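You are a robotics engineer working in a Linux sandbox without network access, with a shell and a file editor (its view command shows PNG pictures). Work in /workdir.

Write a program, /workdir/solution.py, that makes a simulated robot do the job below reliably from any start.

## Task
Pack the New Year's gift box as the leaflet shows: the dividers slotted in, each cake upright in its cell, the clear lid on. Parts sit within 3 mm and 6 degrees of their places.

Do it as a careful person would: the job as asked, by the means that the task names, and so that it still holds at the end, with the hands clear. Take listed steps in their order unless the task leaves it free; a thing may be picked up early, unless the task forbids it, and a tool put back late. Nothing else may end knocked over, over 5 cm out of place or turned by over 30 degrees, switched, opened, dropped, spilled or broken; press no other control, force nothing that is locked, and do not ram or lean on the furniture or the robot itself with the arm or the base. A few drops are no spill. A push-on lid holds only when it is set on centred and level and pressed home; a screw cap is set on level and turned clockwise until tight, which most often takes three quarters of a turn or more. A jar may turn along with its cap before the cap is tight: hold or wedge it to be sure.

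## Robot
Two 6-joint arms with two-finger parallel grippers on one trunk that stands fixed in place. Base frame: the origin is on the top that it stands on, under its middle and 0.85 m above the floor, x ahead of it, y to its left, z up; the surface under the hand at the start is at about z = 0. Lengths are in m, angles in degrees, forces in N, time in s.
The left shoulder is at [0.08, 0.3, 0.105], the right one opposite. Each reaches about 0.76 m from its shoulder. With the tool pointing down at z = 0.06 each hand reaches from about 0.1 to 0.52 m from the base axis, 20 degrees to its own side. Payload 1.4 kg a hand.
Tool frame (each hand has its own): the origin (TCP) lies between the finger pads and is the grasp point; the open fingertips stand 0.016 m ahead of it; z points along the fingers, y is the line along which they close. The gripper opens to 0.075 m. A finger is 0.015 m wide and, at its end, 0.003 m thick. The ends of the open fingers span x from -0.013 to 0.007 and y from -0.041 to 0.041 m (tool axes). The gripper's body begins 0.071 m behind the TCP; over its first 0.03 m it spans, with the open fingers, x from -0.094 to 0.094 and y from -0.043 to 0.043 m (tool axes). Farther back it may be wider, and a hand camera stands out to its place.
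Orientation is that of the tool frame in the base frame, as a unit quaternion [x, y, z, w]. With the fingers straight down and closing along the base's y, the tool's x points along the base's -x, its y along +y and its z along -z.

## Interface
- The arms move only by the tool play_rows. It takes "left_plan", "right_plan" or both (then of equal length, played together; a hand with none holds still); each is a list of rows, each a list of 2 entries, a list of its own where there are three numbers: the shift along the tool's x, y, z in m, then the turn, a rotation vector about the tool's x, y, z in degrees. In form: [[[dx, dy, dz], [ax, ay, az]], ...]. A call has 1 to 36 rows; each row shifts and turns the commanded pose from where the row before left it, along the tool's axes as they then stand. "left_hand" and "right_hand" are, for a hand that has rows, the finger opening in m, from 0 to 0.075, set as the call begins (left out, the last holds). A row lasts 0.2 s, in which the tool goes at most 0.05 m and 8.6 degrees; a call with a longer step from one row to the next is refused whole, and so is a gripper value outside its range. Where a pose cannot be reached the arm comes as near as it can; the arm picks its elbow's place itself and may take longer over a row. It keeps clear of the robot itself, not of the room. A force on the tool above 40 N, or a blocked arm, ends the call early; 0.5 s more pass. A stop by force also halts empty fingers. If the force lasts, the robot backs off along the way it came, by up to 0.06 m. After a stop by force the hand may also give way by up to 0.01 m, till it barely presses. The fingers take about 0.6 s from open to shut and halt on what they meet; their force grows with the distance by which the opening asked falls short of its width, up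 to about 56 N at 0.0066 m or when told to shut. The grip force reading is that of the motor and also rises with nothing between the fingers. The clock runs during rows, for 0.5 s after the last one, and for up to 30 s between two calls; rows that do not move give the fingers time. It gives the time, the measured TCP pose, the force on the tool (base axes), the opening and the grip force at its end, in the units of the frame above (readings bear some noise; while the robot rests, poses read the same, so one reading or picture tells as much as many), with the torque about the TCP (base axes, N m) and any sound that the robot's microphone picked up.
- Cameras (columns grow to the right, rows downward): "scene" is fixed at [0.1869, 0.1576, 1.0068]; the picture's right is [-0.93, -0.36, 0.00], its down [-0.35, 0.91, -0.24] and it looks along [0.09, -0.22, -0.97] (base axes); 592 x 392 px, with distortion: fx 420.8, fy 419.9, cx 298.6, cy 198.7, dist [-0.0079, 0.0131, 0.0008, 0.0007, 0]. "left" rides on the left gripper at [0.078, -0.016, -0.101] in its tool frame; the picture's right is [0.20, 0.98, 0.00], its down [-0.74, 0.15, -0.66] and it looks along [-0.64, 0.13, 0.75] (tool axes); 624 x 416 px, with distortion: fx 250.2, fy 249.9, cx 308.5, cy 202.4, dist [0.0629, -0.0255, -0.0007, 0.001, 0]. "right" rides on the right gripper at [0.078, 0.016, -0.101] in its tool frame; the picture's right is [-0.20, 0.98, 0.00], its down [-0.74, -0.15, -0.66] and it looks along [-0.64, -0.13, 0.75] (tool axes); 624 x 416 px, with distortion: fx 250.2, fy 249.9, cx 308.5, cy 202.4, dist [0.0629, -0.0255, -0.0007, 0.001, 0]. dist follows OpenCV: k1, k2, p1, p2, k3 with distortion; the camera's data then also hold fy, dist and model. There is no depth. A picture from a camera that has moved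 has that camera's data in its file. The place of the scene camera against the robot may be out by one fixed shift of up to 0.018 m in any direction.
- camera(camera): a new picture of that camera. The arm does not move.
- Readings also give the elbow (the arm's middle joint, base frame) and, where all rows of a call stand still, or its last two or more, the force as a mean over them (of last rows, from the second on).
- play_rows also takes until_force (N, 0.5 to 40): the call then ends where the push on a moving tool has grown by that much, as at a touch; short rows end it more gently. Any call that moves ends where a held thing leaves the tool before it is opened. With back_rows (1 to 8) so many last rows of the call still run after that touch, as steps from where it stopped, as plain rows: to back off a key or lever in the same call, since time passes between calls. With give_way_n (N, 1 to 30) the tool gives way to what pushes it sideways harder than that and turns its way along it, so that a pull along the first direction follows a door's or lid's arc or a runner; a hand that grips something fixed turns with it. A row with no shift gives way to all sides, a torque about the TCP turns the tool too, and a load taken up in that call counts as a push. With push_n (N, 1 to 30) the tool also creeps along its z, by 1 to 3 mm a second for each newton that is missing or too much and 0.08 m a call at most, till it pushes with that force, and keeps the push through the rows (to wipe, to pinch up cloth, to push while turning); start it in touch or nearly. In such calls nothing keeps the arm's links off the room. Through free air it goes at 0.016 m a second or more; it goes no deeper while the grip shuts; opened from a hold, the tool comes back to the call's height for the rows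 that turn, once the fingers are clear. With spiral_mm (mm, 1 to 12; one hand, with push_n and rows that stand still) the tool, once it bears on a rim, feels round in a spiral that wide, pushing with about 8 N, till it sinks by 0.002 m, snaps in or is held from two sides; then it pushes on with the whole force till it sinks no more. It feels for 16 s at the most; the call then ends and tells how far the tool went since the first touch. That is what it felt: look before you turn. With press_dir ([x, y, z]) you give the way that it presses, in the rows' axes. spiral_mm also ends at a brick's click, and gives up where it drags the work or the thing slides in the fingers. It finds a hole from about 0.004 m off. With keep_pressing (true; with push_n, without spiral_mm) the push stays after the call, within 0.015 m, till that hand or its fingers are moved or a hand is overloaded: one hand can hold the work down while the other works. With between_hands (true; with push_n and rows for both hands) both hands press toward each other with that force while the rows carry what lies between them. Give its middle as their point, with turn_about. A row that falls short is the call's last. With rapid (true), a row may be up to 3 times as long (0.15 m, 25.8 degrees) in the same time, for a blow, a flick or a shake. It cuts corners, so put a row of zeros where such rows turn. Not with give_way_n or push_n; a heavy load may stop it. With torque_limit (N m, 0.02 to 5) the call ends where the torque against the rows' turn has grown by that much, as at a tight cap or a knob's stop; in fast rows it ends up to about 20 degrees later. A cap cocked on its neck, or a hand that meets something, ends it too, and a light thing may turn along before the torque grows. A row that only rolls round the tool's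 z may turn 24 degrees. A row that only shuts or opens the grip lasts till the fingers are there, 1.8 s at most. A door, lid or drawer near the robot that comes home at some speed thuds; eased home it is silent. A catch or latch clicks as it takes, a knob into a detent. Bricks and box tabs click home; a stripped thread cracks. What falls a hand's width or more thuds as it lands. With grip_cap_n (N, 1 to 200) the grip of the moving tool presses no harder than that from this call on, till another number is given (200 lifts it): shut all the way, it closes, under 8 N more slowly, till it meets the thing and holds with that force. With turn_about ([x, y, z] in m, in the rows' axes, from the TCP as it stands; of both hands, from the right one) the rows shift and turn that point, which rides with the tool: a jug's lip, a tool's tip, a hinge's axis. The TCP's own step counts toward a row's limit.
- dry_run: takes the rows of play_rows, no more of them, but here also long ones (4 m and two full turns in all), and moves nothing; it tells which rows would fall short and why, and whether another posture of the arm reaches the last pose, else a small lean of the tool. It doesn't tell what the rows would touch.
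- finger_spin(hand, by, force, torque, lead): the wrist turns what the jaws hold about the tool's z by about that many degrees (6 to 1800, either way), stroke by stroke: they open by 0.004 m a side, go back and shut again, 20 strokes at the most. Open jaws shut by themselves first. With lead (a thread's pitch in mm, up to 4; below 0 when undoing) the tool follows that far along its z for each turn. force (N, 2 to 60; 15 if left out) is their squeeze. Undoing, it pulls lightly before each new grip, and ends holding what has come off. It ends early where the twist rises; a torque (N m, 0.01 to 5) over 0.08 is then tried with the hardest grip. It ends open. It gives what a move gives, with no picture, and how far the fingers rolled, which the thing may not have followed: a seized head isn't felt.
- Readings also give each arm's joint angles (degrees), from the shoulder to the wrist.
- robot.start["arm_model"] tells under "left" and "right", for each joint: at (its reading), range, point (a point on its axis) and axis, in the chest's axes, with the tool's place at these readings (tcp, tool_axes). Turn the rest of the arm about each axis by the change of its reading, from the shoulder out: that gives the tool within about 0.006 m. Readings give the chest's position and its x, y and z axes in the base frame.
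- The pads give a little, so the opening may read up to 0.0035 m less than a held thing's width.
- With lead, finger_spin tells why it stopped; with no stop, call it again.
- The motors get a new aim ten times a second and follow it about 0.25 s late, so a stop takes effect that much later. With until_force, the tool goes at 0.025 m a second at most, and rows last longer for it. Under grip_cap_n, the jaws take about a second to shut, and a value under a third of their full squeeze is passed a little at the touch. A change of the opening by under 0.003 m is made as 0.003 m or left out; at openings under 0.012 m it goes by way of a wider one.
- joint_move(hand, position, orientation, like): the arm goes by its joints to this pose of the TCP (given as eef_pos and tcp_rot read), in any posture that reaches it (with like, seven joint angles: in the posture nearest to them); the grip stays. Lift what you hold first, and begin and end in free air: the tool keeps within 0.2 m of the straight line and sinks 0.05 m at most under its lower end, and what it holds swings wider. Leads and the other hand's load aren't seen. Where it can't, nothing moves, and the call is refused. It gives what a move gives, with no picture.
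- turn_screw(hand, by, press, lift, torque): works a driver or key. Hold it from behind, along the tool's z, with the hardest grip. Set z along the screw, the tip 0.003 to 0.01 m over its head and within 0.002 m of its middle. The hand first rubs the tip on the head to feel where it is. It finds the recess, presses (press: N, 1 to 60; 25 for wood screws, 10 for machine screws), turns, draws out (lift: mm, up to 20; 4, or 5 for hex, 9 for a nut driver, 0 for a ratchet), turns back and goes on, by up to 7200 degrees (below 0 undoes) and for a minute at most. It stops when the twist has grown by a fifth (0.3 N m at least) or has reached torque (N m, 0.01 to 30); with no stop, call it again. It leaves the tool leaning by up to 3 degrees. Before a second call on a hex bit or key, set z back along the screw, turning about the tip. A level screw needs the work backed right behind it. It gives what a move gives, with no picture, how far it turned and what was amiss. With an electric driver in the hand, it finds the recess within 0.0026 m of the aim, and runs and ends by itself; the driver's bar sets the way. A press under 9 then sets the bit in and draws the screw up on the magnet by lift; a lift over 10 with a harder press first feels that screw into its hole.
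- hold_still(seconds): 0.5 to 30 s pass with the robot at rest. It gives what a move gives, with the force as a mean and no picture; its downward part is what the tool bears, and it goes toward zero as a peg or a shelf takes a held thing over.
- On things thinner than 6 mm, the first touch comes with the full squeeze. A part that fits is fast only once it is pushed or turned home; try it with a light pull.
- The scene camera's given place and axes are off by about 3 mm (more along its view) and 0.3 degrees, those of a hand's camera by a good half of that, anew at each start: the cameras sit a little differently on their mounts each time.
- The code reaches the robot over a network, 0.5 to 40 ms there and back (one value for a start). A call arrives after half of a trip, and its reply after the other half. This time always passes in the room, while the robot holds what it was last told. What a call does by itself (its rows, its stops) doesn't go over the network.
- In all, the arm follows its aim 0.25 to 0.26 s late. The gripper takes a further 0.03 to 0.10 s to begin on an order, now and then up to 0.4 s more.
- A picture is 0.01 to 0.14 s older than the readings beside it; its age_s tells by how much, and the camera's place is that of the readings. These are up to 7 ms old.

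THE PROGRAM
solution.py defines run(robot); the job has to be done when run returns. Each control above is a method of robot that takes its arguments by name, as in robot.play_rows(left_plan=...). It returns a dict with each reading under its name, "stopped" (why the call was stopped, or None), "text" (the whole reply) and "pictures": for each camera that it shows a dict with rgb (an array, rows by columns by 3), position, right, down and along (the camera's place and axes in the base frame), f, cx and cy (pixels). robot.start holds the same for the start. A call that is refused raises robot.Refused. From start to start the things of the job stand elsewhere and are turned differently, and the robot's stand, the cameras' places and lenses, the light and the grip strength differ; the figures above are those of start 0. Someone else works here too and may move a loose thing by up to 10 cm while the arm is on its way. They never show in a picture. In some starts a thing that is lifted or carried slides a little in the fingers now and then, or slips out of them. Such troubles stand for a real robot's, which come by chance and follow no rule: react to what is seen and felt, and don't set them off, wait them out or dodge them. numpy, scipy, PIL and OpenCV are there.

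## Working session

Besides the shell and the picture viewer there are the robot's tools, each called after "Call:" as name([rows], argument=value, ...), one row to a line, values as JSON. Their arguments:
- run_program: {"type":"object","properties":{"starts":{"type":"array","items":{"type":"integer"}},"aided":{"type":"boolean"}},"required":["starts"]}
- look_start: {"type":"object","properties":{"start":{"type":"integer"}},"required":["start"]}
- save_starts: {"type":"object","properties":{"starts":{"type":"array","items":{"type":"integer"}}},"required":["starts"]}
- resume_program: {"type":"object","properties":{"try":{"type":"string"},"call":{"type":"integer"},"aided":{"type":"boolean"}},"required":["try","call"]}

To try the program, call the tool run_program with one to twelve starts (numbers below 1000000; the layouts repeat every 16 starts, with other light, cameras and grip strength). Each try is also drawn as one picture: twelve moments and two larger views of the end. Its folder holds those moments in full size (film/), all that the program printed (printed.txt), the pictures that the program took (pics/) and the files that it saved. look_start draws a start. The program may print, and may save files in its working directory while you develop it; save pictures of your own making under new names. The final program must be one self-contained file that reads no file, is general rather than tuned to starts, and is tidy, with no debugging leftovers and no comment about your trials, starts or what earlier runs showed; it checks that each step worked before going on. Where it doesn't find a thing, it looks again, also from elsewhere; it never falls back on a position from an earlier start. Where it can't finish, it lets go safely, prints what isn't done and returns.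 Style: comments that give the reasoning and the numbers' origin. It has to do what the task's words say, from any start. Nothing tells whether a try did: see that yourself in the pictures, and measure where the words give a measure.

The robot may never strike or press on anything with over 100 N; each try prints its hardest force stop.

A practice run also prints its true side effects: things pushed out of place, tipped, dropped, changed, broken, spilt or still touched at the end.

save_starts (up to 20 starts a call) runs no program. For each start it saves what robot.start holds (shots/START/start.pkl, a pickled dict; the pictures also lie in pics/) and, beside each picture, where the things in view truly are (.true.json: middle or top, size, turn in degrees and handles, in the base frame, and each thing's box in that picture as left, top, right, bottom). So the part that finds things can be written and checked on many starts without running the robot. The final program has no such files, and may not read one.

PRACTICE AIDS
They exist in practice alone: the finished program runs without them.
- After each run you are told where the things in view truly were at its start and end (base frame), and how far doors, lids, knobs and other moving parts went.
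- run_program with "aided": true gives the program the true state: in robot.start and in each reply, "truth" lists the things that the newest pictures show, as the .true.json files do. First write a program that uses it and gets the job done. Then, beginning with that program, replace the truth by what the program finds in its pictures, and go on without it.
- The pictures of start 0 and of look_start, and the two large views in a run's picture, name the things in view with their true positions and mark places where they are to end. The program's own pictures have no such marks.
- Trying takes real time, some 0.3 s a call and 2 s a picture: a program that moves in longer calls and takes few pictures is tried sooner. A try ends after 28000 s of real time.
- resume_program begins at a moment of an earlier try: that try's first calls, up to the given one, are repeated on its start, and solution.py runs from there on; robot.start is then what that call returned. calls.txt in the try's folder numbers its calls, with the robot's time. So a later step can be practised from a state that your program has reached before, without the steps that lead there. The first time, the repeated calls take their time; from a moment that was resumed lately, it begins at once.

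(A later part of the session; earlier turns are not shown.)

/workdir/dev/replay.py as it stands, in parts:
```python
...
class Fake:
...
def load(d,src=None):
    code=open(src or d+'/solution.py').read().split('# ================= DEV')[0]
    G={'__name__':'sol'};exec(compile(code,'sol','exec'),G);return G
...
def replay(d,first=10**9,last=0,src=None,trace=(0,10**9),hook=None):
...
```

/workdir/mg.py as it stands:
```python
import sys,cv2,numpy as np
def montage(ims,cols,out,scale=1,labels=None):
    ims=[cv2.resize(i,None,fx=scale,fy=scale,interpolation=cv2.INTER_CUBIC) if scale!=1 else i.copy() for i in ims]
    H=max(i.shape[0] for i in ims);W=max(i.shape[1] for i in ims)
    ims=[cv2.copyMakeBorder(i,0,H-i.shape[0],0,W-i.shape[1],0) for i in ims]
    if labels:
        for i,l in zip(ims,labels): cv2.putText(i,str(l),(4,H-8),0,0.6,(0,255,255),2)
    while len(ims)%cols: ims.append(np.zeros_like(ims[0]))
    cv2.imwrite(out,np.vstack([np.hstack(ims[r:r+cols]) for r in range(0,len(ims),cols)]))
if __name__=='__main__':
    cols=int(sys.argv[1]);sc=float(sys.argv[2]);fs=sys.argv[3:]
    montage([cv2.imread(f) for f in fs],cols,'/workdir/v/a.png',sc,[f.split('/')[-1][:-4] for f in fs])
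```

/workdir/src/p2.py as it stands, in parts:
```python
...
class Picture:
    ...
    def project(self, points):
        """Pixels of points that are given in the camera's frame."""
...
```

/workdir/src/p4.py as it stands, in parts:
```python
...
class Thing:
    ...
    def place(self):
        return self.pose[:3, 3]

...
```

```bash
cd /workdir/dev; python3 replay.py 007_start0 12 40 20 40 | cut -c1-150; cp ../v/a.png ../v/b.png;  python3 replay.py 007_start1 60 69 64 69 | cut -c1-150
```

```text
12   go r [ 434.8 -257.2   60.3] miss [ 0.1  0.8  0.1 -0.1 -0.   0.2] q [ 14.  23.  91.  62.  91. -68.] t24
13    fit box 72/93 [-0.1 -0.2  0.2  0.  -0.  -0.1] sd [0.5 1.2 0.7 0.3 0.3 0.2]
13    fit gold 100/138 [ 1.8  0.6  0.5  0.4 -0.  -0.1] sd [0.4 0.3 2.4 0.3 0.6 0.1]
13   thing True [179.6 -14.5   0.9   0.    0.   89.7] T [179.4 -16.1   0. ] tilt 0
14   go r [ 434.5 -255.3   42.9] miss [ 0.2  0.3 -0.2 -0.  -0.  -0.3] q [ 15.  24.  93.  58.  91. -68.] t25
15    fit box 60/82 [ 0.2  0.1  0.8  0.  -0.  -0.1] sd [0.4 1.2 0.6 0.3 0.3 0.3]
15    fit gold 107/147 [ 0.4  0.4  0.4  0.3  0.  -0.1] sd [0.3 0.3 2.3 0.3 0.6 0.1]
15   thing True [179.3 -14.1   1.2   0.    0.   89.6] T [179.4 -16.1   0. ] tilt 0
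16   fingers (0, 25) 1.1 49.9
17   go r [ 433.9 -255.2   70.2] miss [ 0.5  1.   0.9 -0.1  0.1 -0.1] q [ 15.  23.  89.  65.  91. -68.] t29
18    fit box 68/99 [ 0.3  0.6  1.   0.2 -0.1 -0.1] sd [0.4 1.  0.6 0.2 0.2 0.2]
18    fit gold 51/59 [-0.   0.3 -0.1  0.   0.2  0.4] sd [0.3 0.3 1.5 0.3 0.7 0.2]
18   load True box [177.5 -15.   28.9  -0.1   0.6  90.2] held [-22.3   0.1  28.1] T [176.6 -17.6  27. ] tilt 0
18 > put right  
19   go r [ 432.8 -255.7   92. ] miss [ 0.  -0.1 -0.8  0.3 -0.1 -0. ] q [ 14.  22.  85.  70.  91. -69.] t30
20   go r [ 261.2 -207.    92. ] miss [-0.6  0.8 -0.8 -0.  -0.   0.1] q [ 37.  -8. 118.  65.  90. -45.] t33
20 > aim right    
21    fit box 159/186 [ 0.5  0.  -0.3 -0.1 -0.3  0. ] sd [0.1 0.1 0.2 0.2 0.2 0.1]
21    fit gold 57/59 [-0.3  0.  -0.1  0.   0.1 -0. ] sd [0.2 0.1 0.8 0.1 0.6 0.1]
21   load True box [-1.1  0.3 54.1  0.3  0.3 89.9] held [-22.    0.1  28.2] T [-2.2  0.6 51. ] tilt 1
22   go r [ 261.3 -206.7   77.1] miss [ 0.   0.2 -0.1 -0.1 -0.1  0.2] q [ 37.  -7. 122.  61.  91. -45.] t35
23    fit box 188/196 [-0.4 -0.   0.   0.  -0.2 -0. ] sd [0.1 0.1 0.2 0.2 0.2 0.1]
23    fit gold 57/59 [-0.   0.  -0.   0.   0.1  0. ] sd [0.2 0.1 0.8 0.1 0.6 0.1]
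23   load True box [ 0.4  0.  38.1  0.2  0.2 89.8] held [-22.    0.1  28.2] T [ 0.  0. 35.] tilt 1
23 < aim True
24   go r [ 261.3 -206.7   59.1] miss [ 0.9  0.9 -4.1  0.2  0.5 -0.2] q [ 38.  -7. 125.  58.  91. -45.] t38
25    fit box 181/189 [-0.4 -0.7 -0.5 -0.1 -0.1  0.1] sd [0.1 0.1 0.2 0.1 0.2 0.1]
25    fit gold 56/59 [-0.5  0.   0.1  0.   1.1 -0. ] sd [0.3 0.1 0.8 0.1 0.7 0.1]
25   load True box [-0.5 -1.  24.5 -1.2  1.2 90. ] held [-21.5   0.2  28.1] T [-1.8 -1.4 16. ] tilt 4
26   go r [ 261.3 -206.8   40.6] miss [ -0.    0.6 -17.2   0.7   0.3   0.1] q [ 37.  -8. 127.  56.  91. -45.] t40
27    fit box 177/185 [ 0.2 -0.7 -1.6 -0.1  0.  -0.2] sd [0.1 0.1 0.2 0.1 0.2 0.1]
27    fit gold 40/58 [-0.5 -0.   0.7  0.   1.4  0.1] sd [0.3 0.1 0.8 0.1 0.7 0.1]
27   load True box [-0.3 -0.4 21.4 -1.8  0.7 90.1] held [-21.    0.1  27.5] T [-0.8 -1.2  5. ] tilt 7
27 > let_go right
28   fingers (14,) 14.3 0.1
29   go r [ 258.5 -207.7   68.3] miss [ 0.9  0.4  0.1  0.  -0.1  0. ] q [ 36.  -8. 125.  59.  90. -46.] t43
29 < let_go None
29 < put True
30    fit box 172/176 [ 1.   0.7  1.2  0.2 -0.3 -0. ] sd [0.1 0.1 0.2 0.1 0.2 0.1]
30    fit gold 74/109 [ 0.7 -1.5  2.1  1.1  0.2  0.3] sd [0.4 0.3 2.3 0.5 0.7 0.2]
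30   thing True [ 1.5  0.7  7.1  0.   0.  90.3] T [-0.8 -1.2  5. ] tilt 7
30 < step None
30 > step short divider 
30 > take 
31   go r [ 257.2 -208.9   85.1] miss [ 0.2 -0.1 -1.1  0.2 -0.2  0. ] q [ 36. -10. 121.  64.  90. -46.] t44
32   go r [ 341.5 -239.1   85.1] miss [ 0.8 -0.9 -0.9  0.3 -0.3  0.1] q [ 22.   4. 109.  62.  91. -60.] t46
33    fit box 112/154 [-0.  -1.8  1.9  0.1  0.3  0. ] sd [0.1 0.2 0.3 0.1 0.2 0.1]
33    fit gold 79/99 [ 1.9  1.4 -0.8  0.8  0.1 -0.2] sd [0.7 0.2 1.3 0.4 0.7 0.2]
33   thing True [ 83.5 -14.5  -0.8   0.    0.   90. ] T [ 83.5 -15.4   0. ] tilt 0
34   go r [ 340.3 -236.9   59.2] miss [ 1.6  0.8 -0.2  0.   0.1  0.1] q [ 23.   5. 114.  57.  91. -60.] t48
35    fit box 123/154 [-0.3  0.1  0.3 -0.   0.2  0.1] sd [0.2 0.1 0.2 0.1 0.2 0.1]
35    fit gold 81/99 [ 0.4  0.2 -0.7  0.6  0.1 -0.1] sd [0.8 0.2 1.  0.4 0.6 0.2]
35   thing True [ 83.3 -14.2  -1.5   0.    0.   89.8] T [ 83.5 -15.4   0. ] tilt 0
36   go r [ 340.1 -236.5   40.5] miss [ 0.5  1.1  0.3 -0.2  0.  -0. ] q [ 23.   7. 116.  53.  91. -60.] t49
37    fit box 109/122 [-0.5 -0.  -0.1 -0.   0.2  0. ] sd [0.2 0.1 0.2 0.1 0.1 0.1]
37    fit gold 89/99 [ 0.  -0.   0.5  0.6  0.1  0.1] sd [0.7 0.2 1.1 0.3 0.6 0.1]
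37   thing True [ 83.4 -14.2  -1.    0.    0.   89.9] T [ 83.5 -15.4   0. ] tilt 0
38   fingers (0, 25) 1.4 23.6
39   go r [ 339.3 -236.9   69.3] miss [ 0.7  1.2 -0.3 -0.3  0.2 -0.1] q [ 23.   5. 111.  60.  91. -60.] t54
40    fit box 166/185 [-0.1  0.1  0.9 -0.1  0.1  0. ] sd [0.1 0.1 0.2 0.1 0.1 0.1]
40    fit gold 19/25 [-0.2  0.1 -0.1  0.2 -0.   0.3] sd [0.8 0.6 1.4 0.7 1.3 0.9]
40   load False box [ 81.2 -15.1  28.4   0.    0.3  89.9] held [-22.6  -0.   29.3] T [ 80.7 -16.9  30. ] tilt 0
40 < take False
take failed short divider True
Not done: lost sight of the load
60   go r [ 383.7 -185.6   42. ] miss [ 0.4  0.1 -0.8  0.1  0.  -0.2] q [ 27.  18. 102.  57.  92. -55.] t82
61    fit box 114/134 [-0.  -0.4 -0.1 -0.   0.1  0.1] sd [0.2 0.2 0.2 0.1 0.1 0.1]
61    fit gold 85/99 [ 0.3 -0.1 -0.7  0.4  0.1  0. ] sd [0.7 0.2 1.  0.3 0.6 0.2]
61   thing True [116.2 -15.6  -0.7   0.    0.   89.7] T [116.2 -14.9   0. ] tilt 0
62   go r [ 383.8 -185.3   41.3] miss [ 0.2  0.2 -1.   0.1 -0.  -0.1] q [ 27.  19. 102.  57.  92. -55.] t83
63    fit box 111/133 [-0.2  0.   0.2  0.   0.1  0.1] sd [0.2 0.2 0.2 0.1 0.1 0.1]
63    fit gold 84/99 [-0.   0.   0.1  0.4 -0.  -0. ] sd [0.8 0.2 1.1 0.3 0.6 0.2]
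63   thing True [116.2 -15.7  -0.6   0.    0.   89.7] T [116.2 -14.9   0. ] tilt 0
64   fingers (0, 25) 1.1 27.2
65   go r [ 384.3 -185.1   71.8] miss [ 0.   0.4  0.6 -0.4  0.2 -0. ] q [ 27.  18.  96.  65.  92. -55.] t87
66    fit box 148/174 [-0.4 -0.1 -0.4 -0.1  0.1  0.1] sd [0.1 0.2 0.2 0.1 0.1 0.1]
66    fit gold 22/26 [-0.9 -0.1 -0.3 -0.  -0.1 -0.4] sd [0.8 0.6 1.4 0.8 1.3 0.9]
66   load True box [116.5 -16.8  29.    0.2   0.2  89.3] held [-20.8  -0.2  31.7] T [116.2 -14.9  29. ] tilt 1
66 < take True
66 > put right  
67   go r [ 384.1 -185.2   95.8] miss [-0.5  0.1 -1.1  0.2 -0.2 -0.1] q [ 26.  17.  92.  70.  92. -55.] t88
68   go r [ 251.6 -133.7   95.8] miss [-0.8  2.4 -1.1 -0.3 -0.1 -0.2] q [ 36.  -0. 111.  67.  91.  44.] t95
68 > aim right    
69    fit box 186/198 [ 0.2 -0.1  0.2 -0.   0.   0.1] sd [0.1 0.1 0.2 0.1 0.1 0.1]
69    fit gold 17/26 [ 0.1 -0.   0.3  0.   0.1  0. ] sd [0.6 0.1 0.9 0.1 0.9 0.1]
69   load False box [ 0.6  2.7 53.9  0.3 -0.1  0.1] held [-20.8  -0.2  31.7] T [ 1.7  3.2 54. ] tilt 0
69 < aim False
69 < put False
Not done: put failed
```

View /workdir/v/b.png

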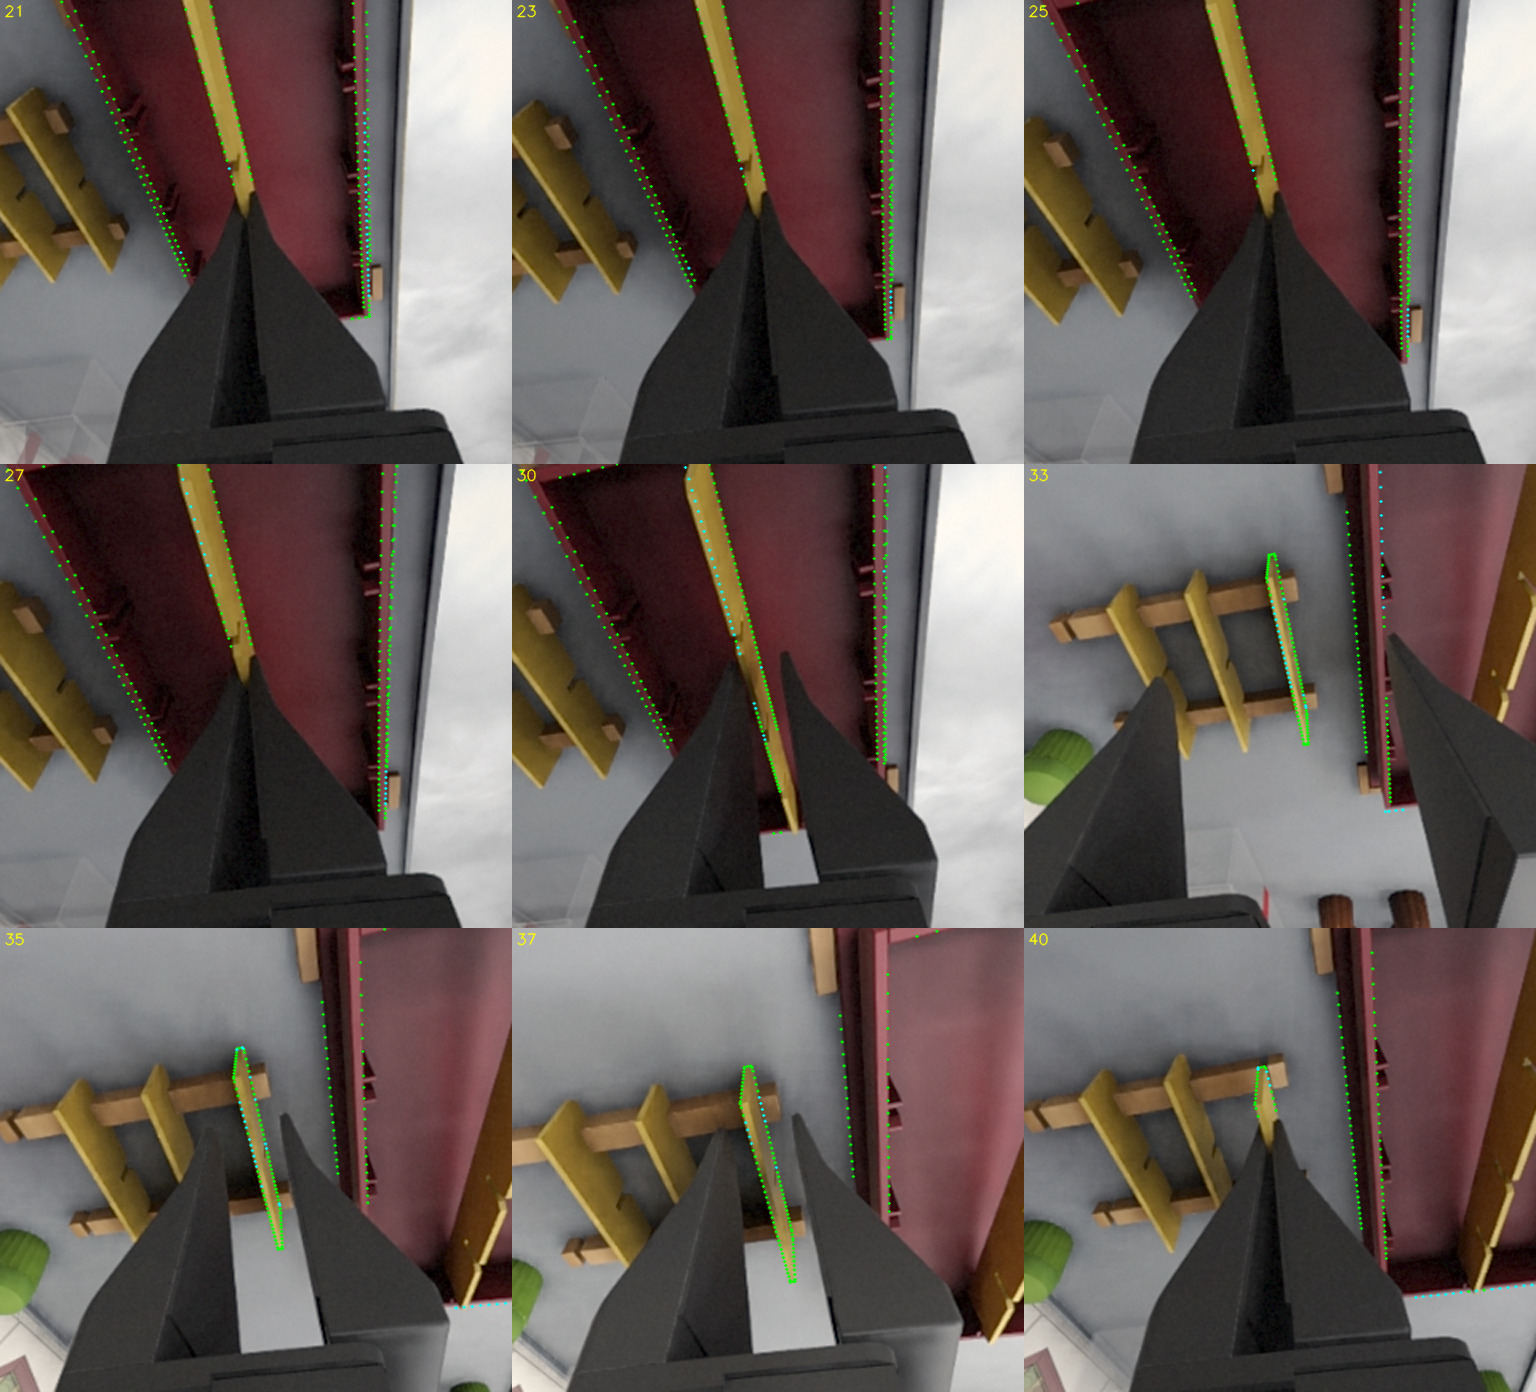

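```bash
cd /workdir/dev && BOX="(200,0,360,110)" S=4 COLS=2 python3 replay.py 007_start0 0 0 23 30 >/dev/null; python3 - <<'E'
import pickle
s,L=pickle.load(open('/workdir/runs/007_start0/log.pkl','rb'))
for i in (19,21,23,25,27,28): print(i+1,L[i][2].get('right_contact_force'),[(t['centre'],t['yaw'],t['tilt'],t['foot_top_z']) for t in L[i][2]['truth'] if 'long' in t['name'] or t['name']=='gift box'])
E
python3 - <<'E'
import cv2,numpy as np
a=cv2.imread('/workdir/v/a.png');b=cv2.imread(sorted(__import__('glob').glob('/workdir/runs/007_start0/film/*'))[-2]);print(b.shape,sorted(__import__('glob').glob('/workdir/runs/007_start0/film/*')))
E
```

```text
20 [4.3, 1.4, 2.7] [([0.259, -0.179, 0.077], -101.0, 1, [0.062, 0.091]), ([0.261, -0.18, 0.025], -101.0, 0, [0.011, 0.038])]
22 [-0.2, 1.5, 2.3] [([0.261, -0.18, 0.061], -101.0, 1, [0.046, 0.075]), ([0.261, -0.18, 0.025], -101.0, 0, [0.011, 0.038])]
24 [0.0, 0.2, 6.8] [([0.259, -0.181, 0.046], -101.0, 4, [0.027, 0.065]), ([0.26, -0.181, 0.024], -101.0, 0, [0.011, 0.038])]
26 [-0.7, 3.8, 21.9] [([0.26, -0.181, 0.04], -101.0, 7, [0.016, 0.064]), ([0.261, -0.181, 0.024], -101.0, 0, [0.011, 0.038])]
28 [-1.1, 2.2, 1.4] [([0.26, -0.181, 0.04], -102.0, 7, [0.016, 0.065]), ([0.261, -0.181, 0.025], -101.0, 0, [0.011, 0.038])]
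29 [-1.0, -0.8, -3.9] [([0.26, -0.181, 0.04], -102.0, 7, [0.016, 0.065]), ([0.261, -0.181, 0.025], -101.0, 0, [0.011, 0.038])]
(400, 640, 3) ['/workdir/runs/007_start0/film/00_0s.png', '/workdir/runs/007_start0/film/01_5s.png', '/workdir/runs/007_start0/film/02_13s.png', '/workdir/runs/007_start0/film/03_13s.png', '/workdir/runs/007_start0/film/04_22s.png', '/workdir/runs/007_start0/film/05_29s.png', '/workdir/runs/007_start0/film/06_35s.png', '/workdir/runs/007_start0/film/07_41s.png', '/workdir/runs/007_start0/film/08_46s.png', '/workdir/runs/007_start0/film/09_46s.png', '/workdir/runs/007_start0/film/10_51s.png', '/workdir/runs/007_start0/film/11_54s.png']
```

View /workdir/v/a.png

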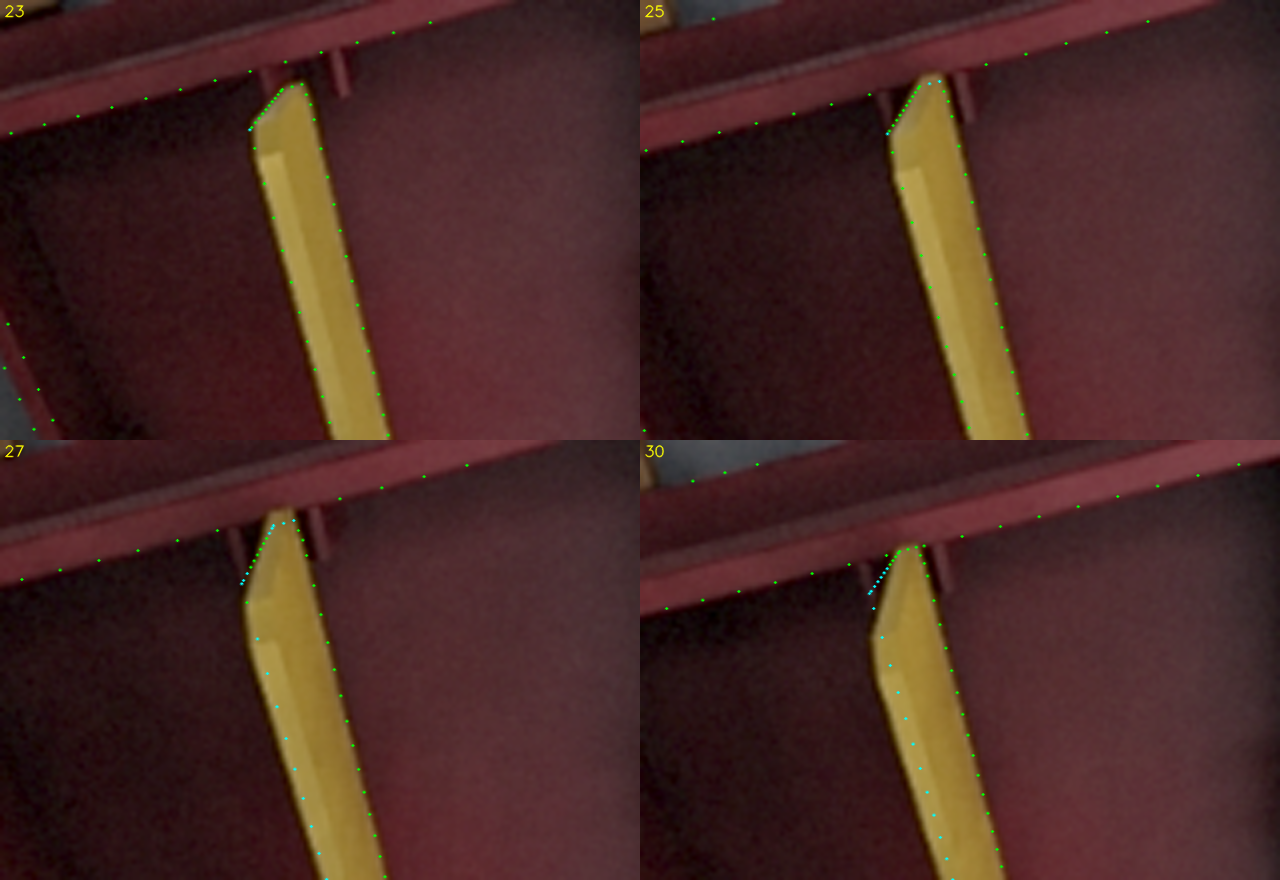

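```bash
cd /workdir/dev && cat > /tmp/z.py <<'E'
import sys;sys.path.insert(0,'/workdir/dev')
from replay import *
ims=[]
for d in('007_start0','007_start4','007_start8'):
    R=Fake('/workdir/runs/'+d);G=load('/workdir/runs/'+d)
    for f in R.files[1:4]:
        im=cv2.imread(f);h=cv2.cvtColor(im,cv2.COLOR_BGR2HSV)
        ims.append(cv2.resize(((im/255.)**.7*255).astype(np.uint8),None,fx=.8,fy=.8))
    print(R.files[:5])
montage(ims,3,'/workdir/v/a.png')
E
python3 /tmp/z.py
```

```text
['/workdir/runs/007_start0/pics/003_scene.png', '/workdir/runs/007_start0/pics/005_right.png', '/workdir/runs/007_start0/pics/008_right.png', '/workdir/runs/007_start0/pics/010_right.png', '/workdir/runs/007_start0/pics/013_right.png']
['/workdir/runs/007_start4/pics/003_scene.png', '/workdir/runs/007_start4/pics/006_right.png', '/workdir/runs/007_start4/pics/008_right.png', '/workdir/runs/007_start4/pics/011_right.png', '/workdir/runs/007_start4/pics/014_right.png']
['/workdir/runs/007_start8/pics/003_scene.png', '/workdir/runs/007_start8/pics/006_right.png', '/workdir/runs/007_start8/pics/008_right.png', '/workdir/runs/007_start8/pics/011_right.png', '/workdir/runs/007_start8/pics/014_right.png']
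```

View /workdir/v/a.png

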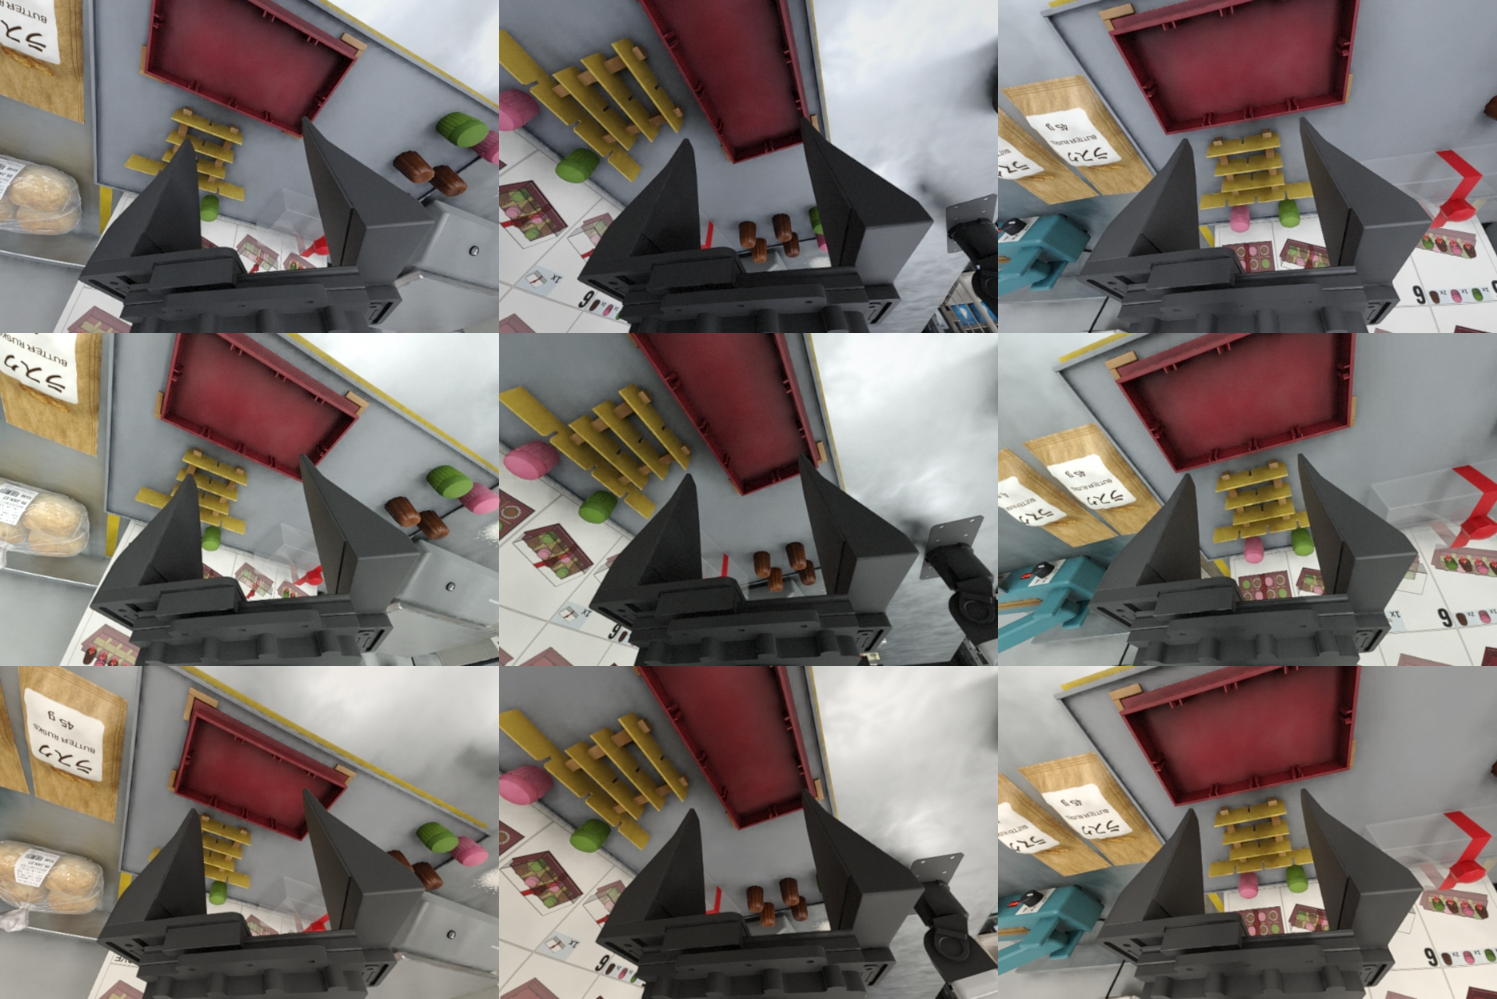

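```bash
cd /workdir/dev && cat > /tmp/z.py <<'E'
import sys;sys.path.insert(0,'/workdir/dev')
from replay import *
ims=[]
def rect(G,pic,pose,L,side):
    x,z=np.meshgrid(np.arange(-L/2-8,L/2+8,.125),np.arange(35,-8,-.125));P=np.stack([x,x*0+side,z],-1)
    uv=pic.project(G['moved'](pose,P)).astype(np.float32);im=cv2.remap(pic.rgb,uv,None,cv2.INTER_CUBIC)
    im=((im[...,::-1].clip(0,255)/255)**.6*255).astype(np.uint8).copy()
    for X in(-L/2,L/2):
        for Z in(0,27): cv2.circle(im,(int((X+L/2+8)*8),int((35-Z)*8)),2,(255,0,0),-1)
    return im
for d in('007_start4','007_start8'):
    def hook(G,R,S):
        R.log=R.log[:12];f=G['Job'].look
        def look(j,arm):
            pic=f(j,arm)
            if R.n in(7,8,9):
                ts=[t for t in j.loose if t.kind is G['LONG']]+[min([t for t in j.loose if t.kind is G['SHORT']],key=lambda t:t.place[0])]
                for t in ts:
                    g=G['inverse'](arm.camera)@t.pose;fit=G['Fit'](pic,t.shape,g,G['spread'](3,3,1,.3,.3,1))
                    ims.append(rect(G,pic,fit.pose,2*t.kind.half[0],np.sign(G['inverse'](fit.pose)[1,3])))
            return pic
        G['Job'].look=look
    replay('/workdir/runs/'+d,trace=(0,-1),hook=hook)
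cv2.imwrite('/workdir/v/a.png',np.vstack([ims[0],ims[2],np.hstack([ims[1],ims[3]])[:,:ims[0].shape[1]]]))
E
python3 /tmp/z.py
```

```text
end of log
end of log
```

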